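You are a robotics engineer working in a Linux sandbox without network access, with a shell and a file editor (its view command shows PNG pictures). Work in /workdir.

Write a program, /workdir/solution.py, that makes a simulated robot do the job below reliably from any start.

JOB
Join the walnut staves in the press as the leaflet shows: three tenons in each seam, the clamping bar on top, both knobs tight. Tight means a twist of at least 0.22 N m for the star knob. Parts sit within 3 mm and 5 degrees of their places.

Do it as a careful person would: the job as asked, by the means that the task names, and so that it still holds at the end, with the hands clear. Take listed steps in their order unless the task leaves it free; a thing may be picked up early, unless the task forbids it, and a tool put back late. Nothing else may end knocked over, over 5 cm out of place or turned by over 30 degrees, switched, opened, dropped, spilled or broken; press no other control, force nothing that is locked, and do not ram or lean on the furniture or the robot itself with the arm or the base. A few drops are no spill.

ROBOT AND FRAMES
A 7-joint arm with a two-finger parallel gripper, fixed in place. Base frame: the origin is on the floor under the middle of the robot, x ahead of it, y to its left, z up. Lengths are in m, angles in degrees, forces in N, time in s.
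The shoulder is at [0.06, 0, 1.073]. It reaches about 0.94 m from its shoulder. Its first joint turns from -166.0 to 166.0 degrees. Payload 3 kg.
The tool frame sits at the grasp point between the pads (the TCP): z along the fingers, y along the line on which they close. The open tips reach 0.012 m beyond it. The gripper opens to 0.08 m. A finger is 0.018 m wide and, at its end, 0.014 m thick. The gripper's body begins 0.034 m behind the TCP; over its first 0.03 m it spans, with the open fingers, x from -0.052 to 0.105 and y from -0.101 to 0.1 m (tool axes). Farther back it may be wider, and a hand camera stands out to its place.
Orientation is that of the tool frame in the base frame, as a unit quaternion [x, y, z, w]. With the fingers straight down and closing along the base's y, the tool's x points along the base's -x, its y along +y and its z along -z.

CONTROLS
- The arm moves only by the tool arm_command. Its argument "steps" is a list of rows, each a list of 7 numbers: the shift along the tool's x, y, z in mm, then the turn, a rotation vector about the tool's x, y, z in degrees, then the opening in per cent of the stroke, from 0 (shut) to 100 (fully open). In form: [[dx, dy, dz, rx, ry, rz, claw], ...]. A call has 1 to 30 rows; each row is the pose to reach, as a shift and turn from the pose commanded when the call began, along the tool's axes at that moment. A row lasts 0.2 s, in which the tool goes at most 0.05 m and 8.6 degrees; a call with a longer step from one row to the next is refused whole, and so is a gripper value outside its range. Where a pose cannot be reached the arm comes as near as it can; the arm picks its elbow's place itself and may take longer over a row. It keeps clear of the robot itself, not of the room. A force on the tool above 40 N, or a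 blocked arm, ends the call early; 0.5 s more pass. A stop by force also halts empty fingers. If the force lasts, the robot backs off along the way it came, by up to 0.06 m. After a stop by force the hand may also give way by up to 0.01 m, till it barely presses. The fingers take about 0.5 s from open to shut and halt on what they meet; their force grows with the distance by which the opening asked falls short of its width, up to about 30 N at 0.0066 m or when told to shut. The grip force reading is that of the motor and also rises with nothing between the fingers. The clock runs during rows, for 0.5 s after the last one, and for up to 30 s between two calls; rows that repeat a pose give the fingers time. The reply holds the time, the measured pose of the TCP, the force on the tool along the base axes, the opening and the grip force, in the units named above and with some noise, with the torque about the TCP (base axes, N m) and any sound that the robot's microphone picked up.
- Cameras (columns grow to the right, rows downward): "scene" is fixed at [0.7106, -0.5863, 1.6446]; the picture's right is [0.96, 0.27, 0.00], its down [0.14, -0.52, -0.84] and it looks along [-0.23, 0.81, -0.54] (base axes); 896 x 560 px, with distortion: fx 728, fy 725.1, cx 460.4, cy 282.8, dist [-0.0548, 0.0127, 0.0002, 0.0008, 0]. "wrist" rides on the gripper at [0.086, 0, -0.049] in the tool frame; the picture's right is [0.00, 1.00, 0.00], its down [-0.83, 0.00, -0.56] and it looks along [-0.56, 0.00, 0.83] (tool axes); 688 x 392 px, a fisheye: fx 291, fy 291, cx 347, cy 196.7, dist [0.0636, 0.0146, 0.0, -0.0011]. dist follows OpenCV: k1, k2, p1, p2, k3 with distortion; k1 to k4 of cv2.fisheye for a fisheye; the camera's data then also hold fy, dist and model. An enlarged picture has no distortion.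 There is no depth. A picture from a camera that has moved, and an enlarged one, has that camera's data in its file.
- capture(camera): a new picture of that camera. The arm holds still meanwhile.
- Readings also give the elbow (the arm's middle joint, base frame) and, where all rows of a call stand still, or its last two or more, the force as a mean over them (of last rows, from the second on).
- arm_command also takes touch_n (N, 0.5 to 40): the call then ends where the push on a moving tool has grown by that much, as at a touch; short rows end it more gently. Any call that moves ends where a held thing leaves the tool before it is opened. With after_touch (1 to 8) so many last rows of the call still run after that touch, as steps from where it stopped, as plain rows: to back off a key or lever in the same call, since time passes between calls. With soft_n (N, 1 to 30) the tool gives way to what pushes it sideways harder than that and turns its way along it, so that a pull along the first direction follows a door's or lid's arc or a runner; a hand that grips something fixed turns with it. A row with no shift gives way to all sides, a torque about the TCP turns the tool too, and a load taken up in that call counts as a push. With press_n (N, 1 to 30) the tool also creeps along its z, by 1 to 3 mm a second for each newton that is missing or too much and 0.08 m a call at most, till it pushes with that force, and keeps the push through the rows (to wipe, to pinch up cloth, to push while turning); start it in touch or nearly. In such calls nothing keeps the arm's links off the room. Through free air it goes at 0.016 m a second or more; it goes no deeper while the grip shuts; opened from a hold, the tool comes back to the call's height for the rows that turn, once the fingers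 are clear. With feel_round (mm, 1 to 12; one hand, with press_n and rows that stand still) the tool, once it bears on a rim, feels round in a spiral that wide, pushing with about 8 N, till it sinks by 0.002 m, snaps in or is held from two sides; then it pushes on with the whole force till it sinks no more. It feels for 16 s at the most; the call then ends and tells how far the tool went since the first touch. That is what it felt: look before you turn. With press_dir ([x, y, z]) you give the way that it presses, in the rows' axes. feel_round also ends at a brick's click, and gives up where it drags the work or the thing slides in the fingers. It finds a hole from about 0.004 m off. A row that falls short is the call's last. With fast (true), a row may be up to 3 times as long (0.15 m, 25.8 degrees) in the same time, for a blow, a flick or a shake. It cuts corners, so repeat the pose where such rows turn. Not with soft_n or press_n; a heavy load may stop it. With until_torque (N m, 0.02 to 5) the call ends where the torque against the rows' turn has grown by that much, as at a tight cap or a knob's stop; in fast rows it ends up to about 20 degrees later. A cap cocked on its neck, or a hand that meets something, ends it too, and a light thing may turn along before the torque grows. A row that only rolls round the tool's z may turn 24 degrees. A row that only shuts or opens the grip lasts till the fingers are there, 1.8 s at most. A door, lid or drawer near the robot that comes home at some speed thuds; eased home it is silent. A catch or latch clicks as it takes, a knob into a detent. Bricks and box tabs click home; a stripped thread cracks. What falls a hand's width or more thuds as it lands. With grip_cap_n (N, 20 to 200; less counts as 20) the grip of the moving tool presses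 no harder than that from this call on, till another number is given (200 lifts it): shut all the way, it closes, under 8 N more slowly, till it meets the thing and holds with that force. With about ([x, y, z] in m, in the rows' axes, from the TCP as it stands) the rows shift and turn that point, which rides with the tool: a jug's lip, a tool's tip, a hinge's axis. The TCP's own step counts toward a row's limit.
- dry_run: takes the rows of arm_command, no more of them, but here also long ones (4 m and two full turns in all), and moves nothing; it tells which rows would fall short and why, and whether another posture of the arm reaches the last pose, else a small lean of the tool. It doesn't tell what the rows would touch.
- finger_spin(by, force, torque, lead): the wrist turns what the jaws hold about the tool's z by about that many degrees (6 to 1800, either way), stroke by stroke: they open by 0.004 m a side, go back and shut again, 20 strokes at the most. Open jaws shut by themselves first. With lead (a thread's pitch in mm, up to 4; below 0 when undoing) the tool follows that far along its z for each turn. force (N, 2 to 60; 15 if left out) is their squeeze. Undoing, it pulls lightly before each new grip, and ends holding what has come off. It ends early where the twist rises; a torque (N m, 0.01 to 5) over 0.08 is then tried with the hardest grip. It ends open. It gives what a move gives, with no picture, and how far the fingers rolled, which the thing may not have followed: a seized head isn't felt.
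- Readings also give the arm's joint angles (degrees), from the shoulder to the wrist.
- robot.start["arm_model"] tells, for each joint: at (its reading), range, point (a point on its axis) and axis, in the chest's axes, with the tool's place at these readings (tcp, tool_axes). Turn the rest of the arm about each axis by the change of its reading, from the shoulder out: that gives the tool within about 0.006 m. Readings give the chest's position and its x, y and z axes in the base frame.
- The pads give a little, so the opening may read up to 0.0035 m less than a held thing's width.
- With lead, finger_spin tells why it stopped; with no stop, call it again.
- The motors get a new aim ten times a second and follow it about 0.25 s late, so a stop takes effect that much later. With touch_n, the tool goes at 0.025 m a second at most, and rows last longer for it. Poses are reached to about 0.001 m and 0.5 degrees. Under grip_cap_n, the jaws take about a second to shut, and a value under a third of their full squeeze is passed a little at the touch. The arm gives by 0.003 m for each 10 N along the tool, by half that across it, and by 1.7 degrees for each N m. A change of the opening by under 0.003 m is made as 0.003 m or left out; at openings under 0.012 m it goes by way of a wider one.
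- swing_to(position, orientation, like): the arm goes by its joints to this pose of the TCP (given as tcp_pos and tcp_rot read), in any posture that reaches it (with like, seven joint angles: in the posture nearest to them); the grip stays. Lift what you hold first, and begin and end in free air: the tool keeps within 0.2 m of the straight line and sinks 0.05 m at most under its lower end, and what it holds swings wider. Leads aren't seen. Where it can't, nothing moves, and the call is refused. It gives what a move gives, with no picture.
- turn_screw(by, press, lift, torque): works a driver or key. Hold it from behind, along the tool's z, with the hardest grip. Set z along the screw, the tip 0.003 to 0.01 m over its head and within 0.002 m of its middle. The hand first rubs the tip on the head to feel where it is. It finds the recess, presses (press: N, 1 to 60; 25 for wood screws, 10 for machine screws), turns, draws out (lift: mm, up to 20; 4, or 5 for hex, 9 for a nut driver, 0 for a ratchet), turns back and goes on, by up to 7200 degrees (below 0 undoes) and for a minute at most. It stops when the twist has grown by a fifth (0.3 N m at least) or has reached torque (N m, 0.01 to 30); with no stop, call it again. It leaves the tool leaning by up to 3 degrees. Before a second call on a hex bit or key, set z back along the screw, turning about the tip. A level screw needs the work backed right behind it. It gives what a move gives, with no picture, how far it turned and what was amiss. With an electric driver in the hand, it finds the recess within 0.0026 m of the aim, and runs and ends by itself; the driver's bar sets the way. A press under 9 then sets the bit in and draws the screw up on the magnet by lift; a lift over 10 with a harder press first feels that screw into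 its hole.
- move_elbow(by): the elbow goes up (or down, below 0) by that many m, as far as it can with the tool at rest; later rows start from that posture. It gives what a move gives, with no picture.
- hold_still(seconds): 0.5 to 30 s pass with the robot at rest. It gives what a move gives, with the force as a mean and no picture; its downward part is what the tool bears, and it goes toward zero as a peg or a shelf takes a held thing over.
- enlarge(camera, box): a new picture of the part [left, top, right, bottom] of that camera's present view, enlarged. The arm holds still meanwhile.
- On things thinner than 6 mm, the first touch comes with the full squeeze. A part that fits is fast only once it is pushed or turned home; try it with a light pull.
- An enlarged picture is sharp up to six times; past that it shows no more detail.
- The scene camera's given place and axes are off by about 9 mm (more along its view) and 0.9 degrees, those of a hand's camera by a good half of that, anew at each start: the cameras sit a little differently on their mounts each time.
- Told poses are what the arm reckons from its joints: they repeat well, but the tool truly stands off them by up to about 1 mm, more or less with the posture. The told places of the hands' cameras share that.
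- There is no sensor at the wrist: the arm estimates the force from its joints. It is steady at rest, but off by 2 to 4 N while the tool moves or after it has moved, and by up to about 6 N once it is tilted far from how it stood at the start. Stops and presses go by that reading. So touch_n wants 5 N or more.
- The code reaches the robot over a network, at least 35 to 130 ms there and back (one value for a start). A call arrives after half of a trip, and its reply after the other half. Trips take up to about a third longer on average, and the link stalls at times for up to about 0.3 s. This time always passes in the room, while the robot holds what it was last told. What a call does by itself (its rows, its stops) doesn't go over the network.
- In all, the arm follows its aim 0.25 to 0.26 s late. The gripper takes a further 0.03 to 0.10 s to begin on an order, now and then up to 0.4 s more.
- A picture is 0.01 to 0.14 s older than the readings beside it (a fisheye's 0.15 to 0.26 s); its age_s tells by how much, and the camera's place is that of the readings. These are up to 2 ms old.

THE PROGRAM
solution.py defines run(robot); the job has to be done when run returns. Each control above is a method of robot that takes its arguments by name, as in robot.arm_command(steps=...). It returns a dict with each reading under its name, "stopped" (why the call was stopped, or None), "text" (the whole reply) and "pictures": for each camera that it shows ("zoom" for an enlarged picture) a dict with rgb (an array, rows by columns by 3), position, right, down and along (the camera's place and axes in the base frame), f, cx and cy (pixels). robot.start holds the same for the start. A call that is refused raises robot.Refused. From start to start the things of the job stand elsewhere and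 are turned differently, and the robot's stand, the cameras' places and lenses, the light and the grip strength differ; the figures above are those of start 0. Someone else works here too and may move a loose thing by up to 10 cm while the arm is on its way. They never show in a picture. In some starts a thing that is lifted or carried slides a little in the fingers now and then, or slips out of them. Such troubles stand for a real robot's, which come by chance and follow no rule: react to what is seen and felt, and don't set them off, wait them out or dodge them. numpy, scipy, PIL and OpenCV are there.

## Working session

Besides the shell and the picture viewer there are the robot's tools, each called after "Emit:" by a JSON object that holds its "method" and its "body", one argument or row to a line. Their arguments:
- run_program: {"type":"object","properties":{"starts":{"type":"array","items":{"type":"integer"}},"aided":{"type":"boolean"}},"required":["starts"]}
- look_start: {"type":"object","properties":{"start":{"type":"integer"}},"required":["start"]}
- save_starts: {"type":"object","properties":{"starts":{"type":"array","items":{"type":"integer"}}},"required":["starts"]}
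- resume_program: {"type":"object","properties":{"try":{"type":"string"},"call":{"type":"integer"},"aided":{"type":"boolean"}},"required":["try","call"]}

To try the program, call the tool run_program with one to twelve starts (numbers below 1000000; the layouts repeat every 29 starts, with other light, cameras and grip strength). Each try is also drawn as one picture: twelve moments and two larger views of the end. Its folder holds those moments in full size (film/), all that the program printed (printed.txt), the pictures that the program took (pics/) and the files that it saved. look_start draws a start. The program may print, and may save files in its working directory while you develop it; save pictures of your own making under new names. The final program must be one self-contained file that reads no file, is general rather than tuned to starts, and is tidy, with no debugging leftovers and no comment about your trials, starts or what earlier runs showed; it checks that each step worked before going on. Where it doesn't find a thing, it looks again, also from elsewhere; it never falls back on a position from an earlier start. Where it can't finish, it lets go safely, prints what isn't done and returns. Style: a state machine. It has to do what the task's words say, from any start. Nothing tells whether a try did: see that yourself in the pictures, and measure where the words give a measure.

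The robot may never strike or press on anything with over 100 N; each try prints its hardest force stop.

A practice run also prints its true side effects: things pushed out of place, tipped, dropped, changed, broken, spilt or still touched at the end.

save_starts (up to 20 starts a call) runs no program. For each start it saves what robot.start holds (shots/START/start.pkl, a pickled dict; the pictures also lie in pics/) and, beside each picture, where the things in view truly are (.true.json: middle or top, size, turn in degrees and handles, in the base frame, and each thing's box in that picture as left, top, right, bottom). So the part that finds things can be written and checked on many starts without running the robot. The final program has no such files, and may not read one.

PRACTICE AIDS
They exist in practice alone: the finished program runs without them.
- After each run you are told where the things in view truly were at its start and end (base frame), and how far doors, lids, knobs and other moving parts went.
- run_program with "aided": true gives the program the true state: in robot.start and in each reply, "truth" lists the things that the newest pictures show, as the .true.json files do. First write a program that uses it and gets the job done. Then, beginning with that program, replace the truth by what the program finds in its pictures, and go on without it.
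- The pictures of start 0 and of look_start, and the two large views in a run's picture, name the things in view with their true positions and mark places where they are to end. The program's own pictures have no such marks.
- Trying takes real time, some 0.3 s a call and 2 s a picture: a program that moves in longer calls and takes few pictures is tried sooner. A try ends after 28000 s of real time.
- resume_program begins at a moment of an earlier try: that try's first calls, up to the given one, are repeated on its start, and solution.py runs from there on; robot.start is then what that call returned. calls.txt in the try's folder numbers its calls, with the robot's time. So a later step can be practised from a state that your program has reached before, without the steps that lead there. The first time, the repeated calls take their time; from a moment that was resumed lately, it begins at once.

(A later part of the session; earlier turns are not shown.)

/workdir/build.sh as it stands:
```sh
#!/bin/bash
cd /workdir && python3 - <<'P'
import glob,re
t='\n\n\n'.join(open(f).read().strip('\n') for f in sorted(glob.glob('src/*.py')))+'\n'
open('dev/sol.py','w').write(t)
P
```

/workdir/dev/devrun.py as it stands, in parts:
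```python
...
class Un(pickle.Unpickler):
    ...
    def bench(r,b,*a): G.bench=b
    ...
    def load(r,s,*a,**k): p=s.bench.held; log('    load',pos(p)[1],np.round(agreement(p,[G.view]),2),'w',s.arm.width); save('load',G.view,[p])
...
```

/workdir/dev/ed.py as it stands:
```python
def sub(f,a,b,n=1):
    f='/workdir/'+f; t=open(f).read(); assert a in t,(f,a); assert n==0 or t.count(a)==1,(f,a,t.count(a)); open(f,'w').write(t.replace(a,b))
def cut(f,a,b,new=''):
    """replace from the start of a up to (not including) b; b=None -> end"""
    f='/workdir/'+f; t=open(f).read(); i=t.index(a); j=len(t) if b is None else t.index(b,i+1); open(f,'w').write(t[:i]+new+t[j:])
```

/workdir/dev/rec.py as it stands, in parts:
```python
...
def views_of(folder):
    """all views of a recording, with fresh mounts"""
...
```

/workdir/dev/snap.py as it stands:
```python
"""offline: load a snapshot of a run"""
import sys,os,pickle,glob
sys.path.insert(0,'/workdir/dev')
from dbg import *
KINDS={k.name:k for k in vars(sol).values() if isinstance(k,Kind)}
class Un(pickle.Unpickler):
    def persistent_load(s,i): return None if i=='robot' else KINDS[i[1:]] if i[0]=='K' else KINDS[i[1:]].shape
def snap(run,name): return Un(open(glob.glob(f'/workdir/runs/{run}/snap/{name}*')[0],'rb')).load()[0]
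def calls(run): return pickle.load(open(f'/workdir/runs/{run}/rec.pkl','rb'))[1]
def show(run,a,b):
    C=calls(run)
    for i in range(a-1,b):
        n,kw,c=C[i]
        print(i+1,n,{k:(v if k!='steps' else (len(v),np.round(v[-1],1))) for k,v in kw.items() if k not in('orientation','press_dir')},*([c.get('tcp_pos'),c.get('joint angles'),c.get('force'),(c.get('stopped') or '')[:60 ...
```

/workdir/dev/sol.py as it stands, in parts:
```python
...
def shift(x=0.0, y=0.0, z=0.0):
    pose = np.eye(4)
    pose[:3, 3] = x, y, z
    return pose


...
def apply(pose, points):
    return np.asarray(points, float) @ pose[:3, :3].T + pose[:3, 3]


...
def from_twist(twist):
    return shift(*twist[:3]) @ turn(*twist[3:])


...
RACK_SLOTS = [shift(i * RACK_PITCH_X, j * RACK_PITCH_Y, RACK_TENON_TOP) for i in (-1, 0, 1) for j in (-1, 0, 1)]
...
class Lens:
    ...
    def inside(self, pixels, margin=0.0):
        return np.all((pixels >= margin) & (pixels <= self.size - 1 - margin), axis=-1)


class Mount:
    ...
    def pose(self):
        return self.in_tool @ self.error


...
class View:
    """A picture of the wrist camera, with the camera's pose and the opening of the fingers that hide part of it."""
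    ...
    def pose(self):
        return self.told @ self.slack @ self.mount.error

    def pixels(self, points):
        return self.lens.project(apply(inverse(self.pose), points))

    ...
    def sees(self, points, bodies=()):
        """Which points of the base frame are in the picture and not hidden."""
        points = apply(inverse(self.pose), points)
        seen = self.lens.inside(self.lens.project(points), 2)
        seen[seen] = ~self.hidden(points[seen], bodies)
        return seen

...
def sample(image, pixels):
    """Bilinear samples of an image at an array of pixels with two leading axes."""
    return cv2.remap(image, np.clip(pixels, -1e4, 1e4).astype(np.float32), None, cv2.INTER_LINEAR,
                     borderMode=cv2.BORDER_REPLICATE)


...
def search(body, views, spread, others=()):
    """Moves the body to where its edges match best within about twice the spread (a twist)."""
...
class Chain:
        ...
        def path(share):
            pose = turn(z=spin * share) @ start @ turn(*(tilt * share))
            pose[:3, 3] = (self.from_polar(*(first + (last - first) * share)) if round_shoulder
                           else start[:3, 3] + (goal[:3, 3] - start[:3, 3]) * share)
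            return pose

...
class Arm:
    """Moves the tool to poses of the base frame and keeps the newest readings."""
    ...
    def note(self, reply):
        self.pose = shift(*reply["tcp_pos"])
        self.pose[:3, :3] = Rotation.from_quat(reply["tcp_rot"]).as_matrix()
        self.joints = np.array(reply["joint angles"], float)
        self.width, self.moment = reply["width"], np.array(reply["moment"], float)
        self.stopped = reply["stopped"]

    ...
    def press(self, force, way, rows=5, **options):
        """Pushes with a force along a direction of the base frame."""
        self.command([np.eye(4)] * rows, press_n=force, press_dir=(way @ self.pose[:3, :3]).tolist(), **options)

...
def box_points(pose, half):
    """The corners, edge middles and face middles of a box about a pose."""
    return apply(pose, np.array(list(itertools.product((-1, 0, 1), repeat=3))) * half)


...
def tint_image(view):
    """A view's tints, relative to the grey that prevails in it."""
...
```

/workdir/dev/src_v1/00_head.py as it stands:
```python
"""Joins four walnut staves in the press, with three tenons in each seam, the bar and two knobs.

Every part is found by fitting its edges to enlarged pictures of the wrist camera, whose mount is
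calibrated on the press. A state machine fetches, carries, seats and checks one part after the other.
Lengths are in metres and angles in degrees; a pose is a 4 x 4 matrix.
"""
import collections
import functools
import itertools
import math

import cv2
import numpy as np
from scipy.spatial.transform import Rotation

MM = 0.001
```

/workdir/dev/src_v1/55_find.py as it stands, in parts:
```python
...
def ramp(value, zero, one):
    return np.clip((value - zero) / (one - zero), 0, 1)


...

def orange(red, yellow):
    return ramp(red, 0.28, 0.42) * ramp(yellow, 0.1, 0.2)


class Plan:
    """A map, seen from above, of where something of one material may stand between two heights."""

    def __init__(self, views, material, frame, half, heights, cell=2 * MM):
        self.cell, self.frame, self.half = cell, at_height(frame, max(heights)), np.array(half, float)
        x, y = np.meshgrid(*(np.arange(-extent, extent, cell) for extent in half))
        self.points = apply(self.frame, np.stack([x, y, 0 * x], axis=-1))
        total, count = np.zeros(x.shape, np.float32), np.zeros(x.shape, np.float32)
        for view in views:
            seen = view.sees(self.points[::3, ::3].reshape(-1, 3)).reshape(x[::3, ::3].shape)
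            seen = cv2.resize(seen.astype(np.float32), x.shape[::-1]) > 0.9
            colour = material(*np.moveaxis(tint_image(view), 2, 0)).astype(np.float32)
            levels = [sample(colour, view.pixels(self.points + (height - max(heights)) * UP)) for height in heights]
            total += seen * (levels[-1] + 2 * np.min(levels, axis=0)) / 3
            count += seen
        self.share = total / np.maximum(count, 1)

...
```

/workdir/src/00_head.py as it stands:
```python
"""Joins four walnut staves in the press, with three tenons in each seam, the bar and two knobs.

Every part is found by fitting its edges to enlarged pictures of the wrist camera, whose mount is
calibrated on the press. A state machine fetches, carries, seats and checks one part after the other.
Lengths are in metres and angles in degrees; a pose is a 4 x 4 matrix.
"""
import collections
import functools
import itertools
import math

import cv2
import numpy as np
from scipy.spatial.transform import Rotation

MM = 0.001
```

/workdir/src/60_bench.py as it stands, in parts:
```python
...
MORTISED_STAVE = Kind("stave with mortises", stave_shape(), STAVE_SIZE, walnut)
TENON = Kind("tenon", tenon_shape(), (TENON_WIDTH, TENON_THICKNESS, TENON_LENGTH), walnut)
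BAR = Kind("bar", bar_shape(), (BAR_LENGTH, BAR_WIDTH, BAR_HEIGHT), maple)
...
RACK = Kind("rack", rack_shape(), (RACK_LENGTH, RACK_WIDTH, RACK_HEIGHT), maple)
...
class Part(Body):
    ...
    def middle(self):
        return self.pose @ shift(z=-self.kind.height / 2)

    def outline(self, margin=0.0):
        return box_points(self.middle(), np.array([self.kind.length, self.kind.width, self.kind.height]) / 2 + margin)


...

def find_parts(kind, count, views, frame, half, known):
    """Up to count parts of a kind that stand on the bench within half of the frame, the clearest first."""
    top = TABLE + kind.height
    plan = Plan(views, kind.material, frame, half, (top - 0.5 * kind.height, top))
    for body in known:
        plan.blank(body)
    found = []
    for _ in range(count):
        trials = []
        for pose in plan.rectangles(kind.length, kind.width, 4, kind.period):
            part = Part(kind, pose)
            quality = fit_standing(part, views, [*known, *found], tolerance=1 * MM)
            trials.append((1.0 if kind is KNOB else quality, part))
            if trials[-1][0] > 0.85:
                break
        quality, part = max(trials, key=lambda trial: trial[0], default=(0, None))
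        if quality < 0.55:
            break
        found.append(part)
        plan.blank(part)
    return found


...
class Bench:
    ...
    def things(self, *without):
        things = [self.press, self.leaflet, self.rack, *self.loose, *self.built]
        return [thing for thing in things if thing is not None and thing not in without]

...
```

```bash
cd /workdir; for r in 62 64 66 68 69 72 73 74; do dev/lg 019_start$r 0 9999 " rack \[.*\] \[" | sed 's/np.float[0-9]*//g; s/[()]//g' | cut -c1-140; done; sed -n 40,80p dev/rec.py
```

```text
[51 87s] rack [408.1 -38.9 7.2 0.1 -0.1 27.3] [0.86, 0.84, 0.82, 0.93, 0.88, 0.93, 0.88, 0.86, 0.9]
[156 306s] rack [408.1 -38.7 7.5 0.1 -0.2 27.3] [0.58, 0.95, 0.88, 0.79, 0.86, 0.82, 0.9]
[207 402s] rack [408.4 -39 7.3 0.1 -0.2 27.3] [0.94, 0.88, 0.81, 0.89, 0.81, 0.94]
[283 544s] rack [408.2 -39 7.3 0.1 -0.2 27.3] [0.57, 0.88, 0.84, 0.9]
[323 624s] rack [408.2 -38.7 7.3 0.1 -0.3 27.3] [0.56, 0.88, 0.82, 0.94]
[52 88s] rack [329.9 -112.2 7.5 0.1 0 3.2] [0.79, 0.83, 0.85, 0.85, 0.86, 0.81, 0.9, 0.82, 0.84]
[156 303s] rack [329.8 -112.6 7.5 0.1 -0.1 3.2] [0.86, 0.89, 0.79, 0.9, 0.86, 0.86]
[241 458s] rack [329.5 -112.6 7.6 0.1 -0.1 3.2] [0.92, 0.86, 0.83]
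[332 625s] rack [329.3 -112.4 7.6 0.2 -0.1 3.2] []
[51 89s] rack [368.1 -61.7 6.6 -0.1 -0.1 176] [0.77, 0.79, 0.81, 0.77, 0.84, 0.85, 0.83, 0.84, 0.75]
[190 379s] rack [368.3 -61.6 6.7 -0.2 -0.1 176] [0.8, 0.85, 0.84, 0.84, 0.81, 0.76]
[283 557s] rack [368.1 -61.6 6.6 -0.2 -0.1 176] [0.85, 0.81, 0.75]
[377 736s] rack [368.3 -61.7 6.6 -0.3 -0.1 176] []
[62 110s] rack [395.3 48.9 7 0 0 166.2] [0.83, 0.87, 0.87, 0.81, 0.85, 0.84, 0.81, 0.83, 0.81]
[167 330s] rack [395.3 48.8 7.4 -0.1 -0.1 166.3] [0.8, 0.85, 0.85, 0.87, 0.85, 0.81]
[263 520s] rack [395 48.7 7.3 -0.2 -0.2 166.2] [0.87, 0.84, 0.78]
[361 709s] rack [395.4 49.1 7.4 -0.2 -0.2 166.2] []
[52 92s] rack [351.3 29.5 6.8 0 -0.1 177.7] [0.81, 0.89, 0.96, 0.78, 0.95, 0.97, 0.92, 0.98, 1.0]
[189 374s] rack [351.2 30.3 6.4 -0.1 -0.1 177.7] [0.87, 0.94, 0.89, 0.88, 0.95, 0.97]
[282 554s] rack [351.5 30.2 6.6 -0.1 -0.1 177.6] [0.58, 0.86, 0.87, 0.94]
[335 652s] rack [351.1 30.1 6.5 -0.2 -0.1 177.7] [0.88, 0.94, 0.94]
[425 803s] rack [351.1 30.6 6.4 -0.2 -0.1 177.7] [0.6]
[52 90s] rack [386.3 -52.5 6.6 0 0 142.5] [0.91, 0.94, 0.96, 0.94, 0.92, 0.94, 0.96, 0.96, 0.94]
[80 155s] rack [386.4 -52.5 6.7 0 0.1 142.6] [0.92, 0.91, 0.98, 0.93, 0.95, 0.92, 0.97, 0.98, 0.96]
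[199 415s] rack [386.3 -52.3 6.8 0 0.1 142.5] [0.91, 0.92, 0.92, 0.92, 0.98, 0.93]
[285 586s] rack [386.2 -52.4 6.9 0 0.1 142.5] [0.57, 0.94, 0.97, 0.94]
[331 674s] rack [386.2 -52.4 6.9 0 0.1 142.5] [0.96, 0.95, 0.91]
[352 710s] rack [386.2 -52.2 6.8 0 0.1 142.6] [0.61, 0.94, 0.97, 0.94]
[62 109s] rack [348.1 -59.9 7.5 0 0 145.7] [0.94, 0.91, 0.96, 0.94, 0.93, 0.94, 0.95, 0.93, 0.95]
[208 417s] rack [347.9 -60.1 7.7 0 -0.1 145.6] [0.92, 0.93, 0.93, 0.92, 0.94, 0.96]
[292 582s] rack [347.8 -59.8 7.6 0 0 145.7] [0.9, 0.93, 0.96]
[379 755s] rack [348 -60 7.7 0 -0.1 145.6] []
[58 99s] rack [356.8 64.4 6.9 0.1 0 -176.2] [0.84, 0.89, 0.89, 0.82, 0.98, 0.97, 0.81, 0.92, 0.93]
[179 351s] rack [356.8 63.9 7.2 0.1 0 -176.2] [0.83, 0.96, 0.99, 0.81, 0.95, 0.92]
[264 526s] rack [356.7 64 7.2 0.1 0 -176.2] [0.62, 0.84, 0.92, 0.93]
[311 618s] rack [356.8 64.2 7.1 0.2 0 -176.2] [0.62, 0.83, 0.93, 0.93]
[337 663s] rack [356.9 63.9 7.1 0.2 0.1 -176.2] [0.61, 0.85, 0.97, 0.92]
def views_of(folder):
    """all views of a recording, with fresh mounts"""
    import sol
    r=Replayer(folder); arm=sol.Arm(r); eyes=sol.Eyes(r,arm); V=[]
    while r.i<len(r.calls):
        name,kw,c=r.next()
        if isinstance(c,tuple): continue
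        if 'tcp_pos' in c: arm.note(c)
        if name=='enlarge':
            v=sol.View(c['pictures']['zoom'],eyes.mount[kw['camera']],arm.pose,arm.width,arm.chain.limbs(arm.joints)); v.call=r.i; V.append(v)
    return V,eyes,arm
def run_with(robot,fn):
    r=Recorder(robot)
    try: fn(r)
    except Exception: traceback.print_exc(file=__import__('sys').stdout)
    finally: r.save()
```

```bash
cd /workdir; PYTHONPATH=dev python3 - <<'E'
from ed import *
cut('dev/rec.py','def views_of','def run_with','''def views_of(folder,mount,calls=None):
    """views of a recording, by call number"""
    import sol
    start,C=pickle.load(open(folder+'/rec.pkl','rb')); V={}
    files=[f for f in sorted(glob.glob(folder+'/pics/*.png'),key=lambda f:int(os.path.basename(f).split('_')[0])) if not os.path.basename(f).startswith('000')]
    n=sum(len(c[2]['pictures']) for c in C if isinstance(c[2],dict)); files=files[len(files)-n:]; k=0
    arm=sol.Arm.__new__(sol.Arm)
    if 'tcp_pos' in start: arm.note(start)
    for i,(name,kw,c) in enumerate(C,1):
        if isinstance(c,tuple): continue
        if 'tcp_pos' in c: arm.note(c)
        for p in c['pictures'].values():
            if name=='enlarge' and (calls is None or i in calls):
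                p=dict(p,rgb=cv2.imread(files[k])[:,:,::-1].copy()); V[i]=sol.View(p,mount,arm.pose,arm.width)
            k+=1
    return V
''')
sub('src/60_bench.py','''def find_parts(''','''def colour_share(part, views, others):
    """How much of what the views show at a part's place has the colour of its material."""
    size = np.array([part.kind.length, part.kind.width, part.kind.height])
    points, shares = np.vstack([box_points(part.middle(), size * inset) for inset in (0.2, 0.35)]), []
    for view in views:
        seen = view.sees(points, others)
        if seen.any():
            shares += list(part.kind.material(*sample(tint_image(view), view.pixels(points[None, seen]))[0].T))
    return float(np.mean(shares)) if shares else 0.0


def find_parts(''')
E
./build.sh; cat > dev/t_col.py <<'E'
import sys; sys.path.insert(0,'/workdir/dev')
from snap import *
import rec,re
for run in sys.argv[1:]:
    job=snap(run,'*_approach'); L=[l for l in open(f'/workdir/runs/{run}/log.txt') if re.search(r' rack \[.*\] \[',l) and 'stock' not in l]
    for l in L[::2]:
        n=int(l[1:].split()[0]); v=rec.views_of(f'/workdir/runs/{run}',job.eyes.mount,[n])[n]
        tw=np.array(re.search(r'rack \[(.*?)\]',l).group(1).split(),float); tw[:3]/=1000
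        rack=Part(RACK,job.bench.press.pose@from_twist(tw)); T=[Part(TENON,rack.pose@s) for s in RACK_SLOTS]
        print(run,n,np.round([colour_share(t,[v],[o for o in T if o is not t]) for t in T],2))
E
python3 dev/t_col.py 019_start62 019_start66 019_start72 019_start74 019_start68 019_start69 019_start64 019_start73
```

```text
019_start62 51 [0.49 0.5  0.46 0.48 0.47 0.46 0.45 0.45 0.41]
019_start62 207 [0.   0.   0.   0.48 0.44 0.43 0.48 0.44 0.42]
019_start62 323 [0.   0.   0.   0.01 0.01 0.   0.4  0.43 0.35]
019_start66 51 [0.37 0.42 0.6  0.38 0.45 0.56 0.38 0.48 0.6 ]
019_start66 283 [0.   0.   0.02 0.   0.   0.01 0.48 0.53 0.68]
019_start72 52 [0.37 0.41 0.45 0.42 0.42 0.47 0.38 0.46 0.5 ]
019_start72 199 [0.   0.   0.01 0.37 0.4  0.43 0.38 0.44 0.47]
019_start72 331 [0.01 0.   0.   0.   0.02 0.03 0.49 0.53 0.6 ]
019_start74 58 [0.31 0.37 0.55 0.37 0.4  0.53 0.37 0.4  0.49]
019_start74 264 [0.   0.   0.   0.   0.   0.   0.34 0.44 0.5 ]
019_start74 337 [0.   0.   0.   0.   0.   0.   0.35 0.44 0.48]
019_start68 62 [0.4  0.41 0.59 0.42 0.45 0.56 0.4  0.44 0.58]
019_start68 263 [0.   0.01 0.01 0.01 0.   0.01 0.44 0.44 0.6 ]
019_start69 52 [0.25 0.35 0.55 0.32 0.35 0.53 0.31 0.32 0.58]
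019_start69 282 [0.   0.   0.03 0.03 0.   0.03 0.26 0.37 0.55]
019_start69 425 [0.   0.01 0.02 0.01 0.01 0.01 0.02 0.01 0.02]
019_start64 52 [0.38 0.46 0.45 0.36 0.41 0.42 0.42 0.39 0.39]
019_start64 241 [0.   0.   0.   0.   0.   0.   0.4  0.38 0.35]
019_start73 62 [0.39 0.45 0.42 0.41 0.41 0.42 0.38 0.43 0.42]
019_start73 292 [0.   0.   0.   0.   0.   0.01 0.38 0.4  0.41]
```

```bash
cd /workdir; cat > dev/t_col2.py <<'E'
import sys; sys.path.insert(0,'/workdir/dev')
from snap import *
import rec,re
ims=[]
for run in sys.argv[1:]:
    job=snap(run,'*_approach'); L=[l for l in open(f'/workdir/runs/{run}/log.txt') if re.search(r' rack \[.*\] \[',l) and 'stock' not in l]
    l=L[0]
    n=int(l[1:].split()[0]); v=rec.views_of(f'/workdir/runs/{run}',job.eyes.mount,[n])[n]
    tw=np.array(re.search(r'rack \[(.*?)\]',l).group(1).split(),float); tw[:3]/=1000
    rack=Part(RACK,job.bench.press.pose@from_twist(tw)); T=[Part(TENON,rack.pose@s) for s in RACK_SLOTS]
    ti=tint_image(v); out=[]
    for nm,loc in (('top',(0,0,0)),('mid',(0,0,-0.016)),('maple',(0.02,0.02,-0.028))):
        P=np.array([apply(t.pose,loc) for t in T]); px=v.pixels(P[None]); a=sample(ti,px)[0]
        out.append(f'{nm} {np.round(np.median(a,0),2)} L{np.median(sample(v.rgb,px)[0],0)}')
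    print(run,*out); ims.append(cv2.resize(v.rgb[:,:,::-1],(400,400)))
cv2.imwrite('/workdir/view/a.jpg',np.vstack([np.hstack(ims[:3]),np.hstack(ims[3:6])]))
E
python3 dev/t_col2.py 019_start62 019_start66 019_start72 019_start74 019_start68 019_start69 019_start64 019_start73
```

```text
019_start62 top [0.24 0.34] L[162. 126.  88.] mid [0.22 0.34] L[174. 137.  97.] maple [0.12 0.26] L[138. 123.  93.]
019_start66 top [0.23 0.35] L[127.  98.  68.] mid [0.23 0.35] L[110.  85.  58.] maple [0.11 0.26] L[121. 109.  84.]
019_start72 top [0.24 0.35] L[158. 121.  84.] mid [0.24 0.36] L[121.  93.  60.] maple [0.11 0.27] L[158. 141. 103.]
019_start74 top [0.24 0.35] L[137. 102.  68.] mid [0.24 0.36] L[103.  78.  52.] maple [0.12 0.28] L[131. 111.  80.]
019_start68 top [0.25 0.36] L[124.  92.  60.] mid [0.24 0.36] L[100.  77.  51.] maple [0.12 0.27] L[117. 100.  74.]
019_start69 top [0.24 0.35] L[99. 75. 47.] mid [0.24 0.39] L[70. 52. 32.] maple [0.12 0.27] L[95. 85. 59.]
019_start64 top [0.22 0.35] L[172. 134.  88.] mid [0.25 0.38] L[123.  91.  58.] maple [0.1  0.25] L[163. 144. 104.]
019_start73 top [0.23 0.35] L[165. 130.  92.] mid [0.26 0.39] L[120.  92.  61.] maple [0.1  0.26] L[174. 158. 122.]
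```

View /workdir/view/a.jpg

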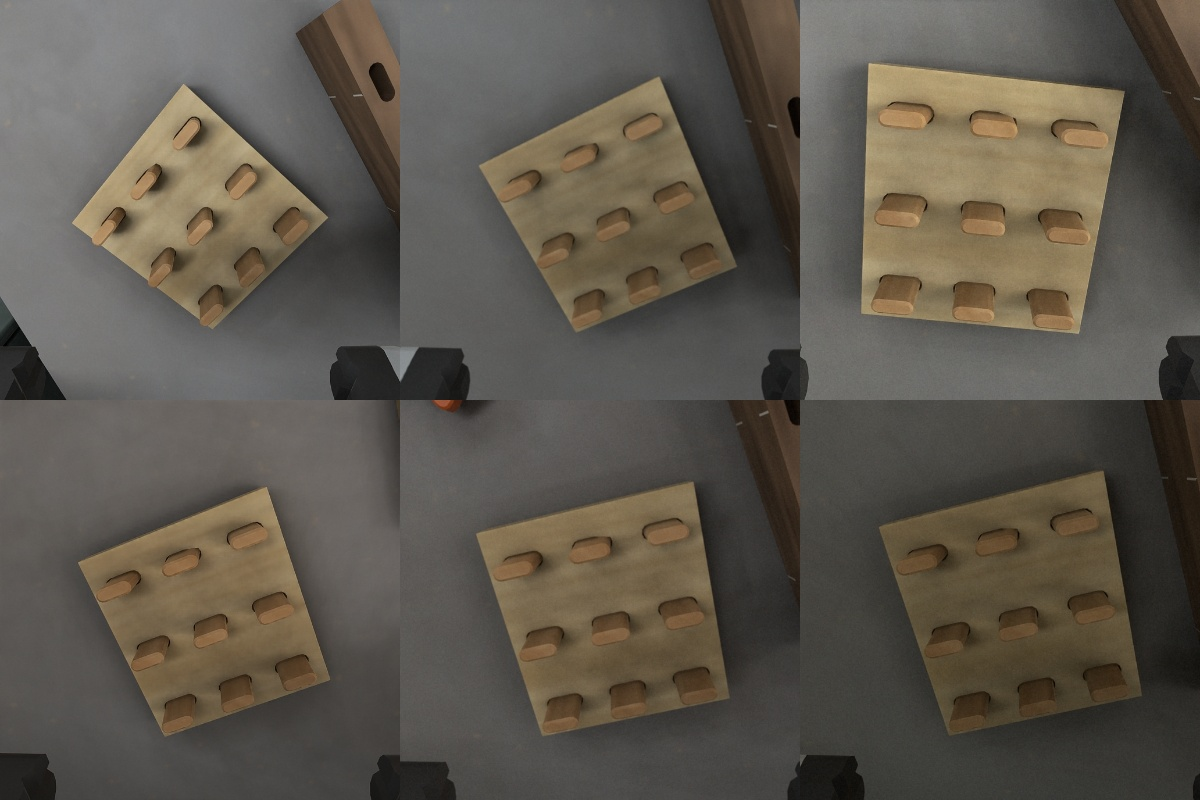

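```bash
cd /workdir
PYTHONPATH=dev python3 - <<'E'
from ed import *
sub('src/00_head.py','import numpy as np\n','import numpy as np\nfrom scipy.optimize import least_squares\n')
sub('src/55_find.py','''def orange(red, yellow):''','''def beech(red, yellow):
    return ramp(red, 0.15, 0.2) * ramp(red, 0.38, 0.32) * ramp(yellow - red, 0.04, 0.08)


def orange(red, yellow):''')
sub('src/55_find.py','''class Plan:''','''def colour_image(view, material):
    """How much each pixel of a view looks like a material, from 0 to 1."""
    return material(*np.moveaxis(tint_image(view), 2, 0)).astype(np.float32)


def patches(view, material, known):
    """The outlines of the patches of a material's colour that none of the known bodies explains, the largest first."""
    mask = np.uint8(colour_image(view, material) > 0.5)
    for body in known:
        for low, high in body.shape.bulk:
            pixels = view.pixels(box_points(body.pose @ shift(*(low + high) / 2), (high - low) / 2 + 2 * MM))
            pixels = pixels[view.lens.inside(pixels, -5000)]
            if len(pixels):
                cv2.fillConvexPoly(mask, cv2.convexHull(np.int32(pixels)), 0)
    mask = cv2.morphologyEx(mask, cv2.MORPH_OPEN, np.ones((5, 5), np.uint8))
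    outlines = cv2.findContours(mask, cv2.RETR_EXTERNAL, cv2.CHAIN_APPROX_NONE)[0]
    return [outline[:, 0] for outline in sorted(outlines, key=cv2.contourArea, reverse=True)]


class Plan:''')
sub('src/55_find.py','''colour = material(*np.moveaxis(tint_image(view), 2, 0)).astype(np.float32)
            levels''','''colour = colour_image(view, material)
            levels''')
sub('src/60_bench.py','TENON_LENGTH), walnut)','TENON_LENGTH), beech)')
sub('src/60_bench.py','''    points, shares = np.vstack([box_points(part.middle(), size * inset) for inset in (0.2, 0.35)]), []
    for view in views:
        seen = view.sees(points, others)
        if seen.any():
            shares += list(part.kind.material(*sample(tint_image(view), view.pixels(points[None, seen]))[0].T))
    return float(np.mean(shares)) if shares else 0.0
''','''    points = np.vstack([box_points(part.middle(), size * inset) for inset in (0.2, 0.35)])
    shares = np.concatenate([sample(colour_image(view, part.kind.material), view.pixels(points[None]))[0, view.sees(points, others)]
                             for view in views])
    return shares.mean() if len(shares) else 0.0
''')
E
./build.sh; python3 dev/t_col.py 019_start62 019_start66 019_start69 019_start73; cat > dev/t_patch.py <<'E'
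import sys; sys.path.insert(0,'/workdir/dev')
from snap import *
import rec,re
run=sys.argv[1]; job=snap(run,sys.argv[2]); b=job.bench
V=rec.views_of(f'/workdir/runs/{run}',job.eyes.mount,range(int(sys.argv[3]),int(sys.argv[4])+1)); ims=[]
for n,v in V.items():
    im=v.rgb[:,:,::-1].copy()
    for mat,col in ((beech,(0,255,0)),(orange,(255,255,0)),(walnut,(255,0,255)),(maple,(255,0,0))):
        known=[t for t in b.things() if t is b.leaflet or (t.kind.material if t is not b.press else maple) is mat]
        P=patches(v,mat,known); cv2.drawContours(im,[p[:,None] for p in P],-1,col,2); print(n,mat.__name__,[int(cv2.contourArea(p)) for p in P[:6]])
    ims.append(cv2.resize(im,(460,460)))
ims+= [0*ims[0]]*6
cv2.imwrite('/workdir/view/a.jpg',np.vstack([np.hstack(ims[:3]),np.hstack(ims[3:6])]))
E
dev/lg 019_start73 270 295 "survey|choose|stock"; ls runs/019_start73/snap | grep -E "survey"
```

```text
019_start62 51 [0.99 1.   0.95 1.   1.   0.95 0.99 0.98 0.95]
019_start62 207 [0.14 0.01 0.03 1.   0.99 0.95 0.98 0.98 0.95]
019_start62 323 [0.13 0.01 0.02 0.21 0.05 0.02 1.   0.99 0.95]
019_start66 51 [0.94 0.96 0.99 0.94 0.96 0.98 0.94 0.98 0.97]
019_start66 283 [0.02 0.06 0.17 0.06 0.03 0.07 0.93 0.98 0.93]
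019_start69 52 [0.94 0.94 0.97 0.92 0.94 0.96 0.94 0.94 0.92]
019_start69 282 [0.06 0.08 0.32 0.16 0.06 0.24 0.94 0.97 0.93]
019_start69 425 [0.11 0.11 0.27 0.1  0.06 0.19 0.2  0.05 0.16]
019_start73 62 [0.94 0.99 1.   0.94 0.99 1.   0.94 0.98 0.99]
019_start73 292 [0.06 0.09 0.12 0.13 0.1  0.17 0.94 0.98 0.99]
[271 548s] survey
[289 571s] stock last outer stave [-333.1 -40.3 37.8 0.3 0.2 90.7] 0.97
[289 571s] stock inner stave [-465 -49 37.2 0.2 0.1 51.6] 0.99
[289 571s] stock knob [239.5 191.7 5.1 0 0 -0.2] 0.87
[289 571s] stock knob [162.9 202.1 5.1 0 0 -15.1] 0.8
[289 571s] stock bar [29.7 -140.8 4.3 -0.1 0.1 175.6] 0.98
[289 571s] stock rack [347.9 -60.1 8.1 0 -0.1 145.7] 1.0
[292 582s] choose
186_survey.pkl
23_survey.pkl
271_survey.pkl
358_survey.pkl
```

```bash
cd /workdir; python3 dev/t_patch.py 019_start73 292_choose 271 292 | grep -v "\[\]"
```

```text
271 walnut [1012]
275 beech [217, 99, 16, 16]
275 walnut [20]
275 maple [1848, 607, 306, 172, 170, 118]
279 beech [156, 144, 128, 125, 112, 102]
279 walnut [8]
279 maple [1391, 677, 530, 297, 71]
283 beech [427, 332, 284, 184, 182, 170]
283 walnut [14]
283 maple [535, 382, 314, 180, 137, 118]
286 beech [543, 211, 192, 113, 106, 80]
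286 walnut [3856, 95, 20]
286 maple [428, 260, 53, 35, 32, 20]
289 beech [319, 38, 20, 20, 16, 16]
289 orange [16]
289 walnut [21038, 135, 35, 16]
289 maple [592, 40, 36, 30, 24, 20]
292 beech [140, 113, 44, 42, 20, 16]
292 walnut [52, 20, 16, 16]
```

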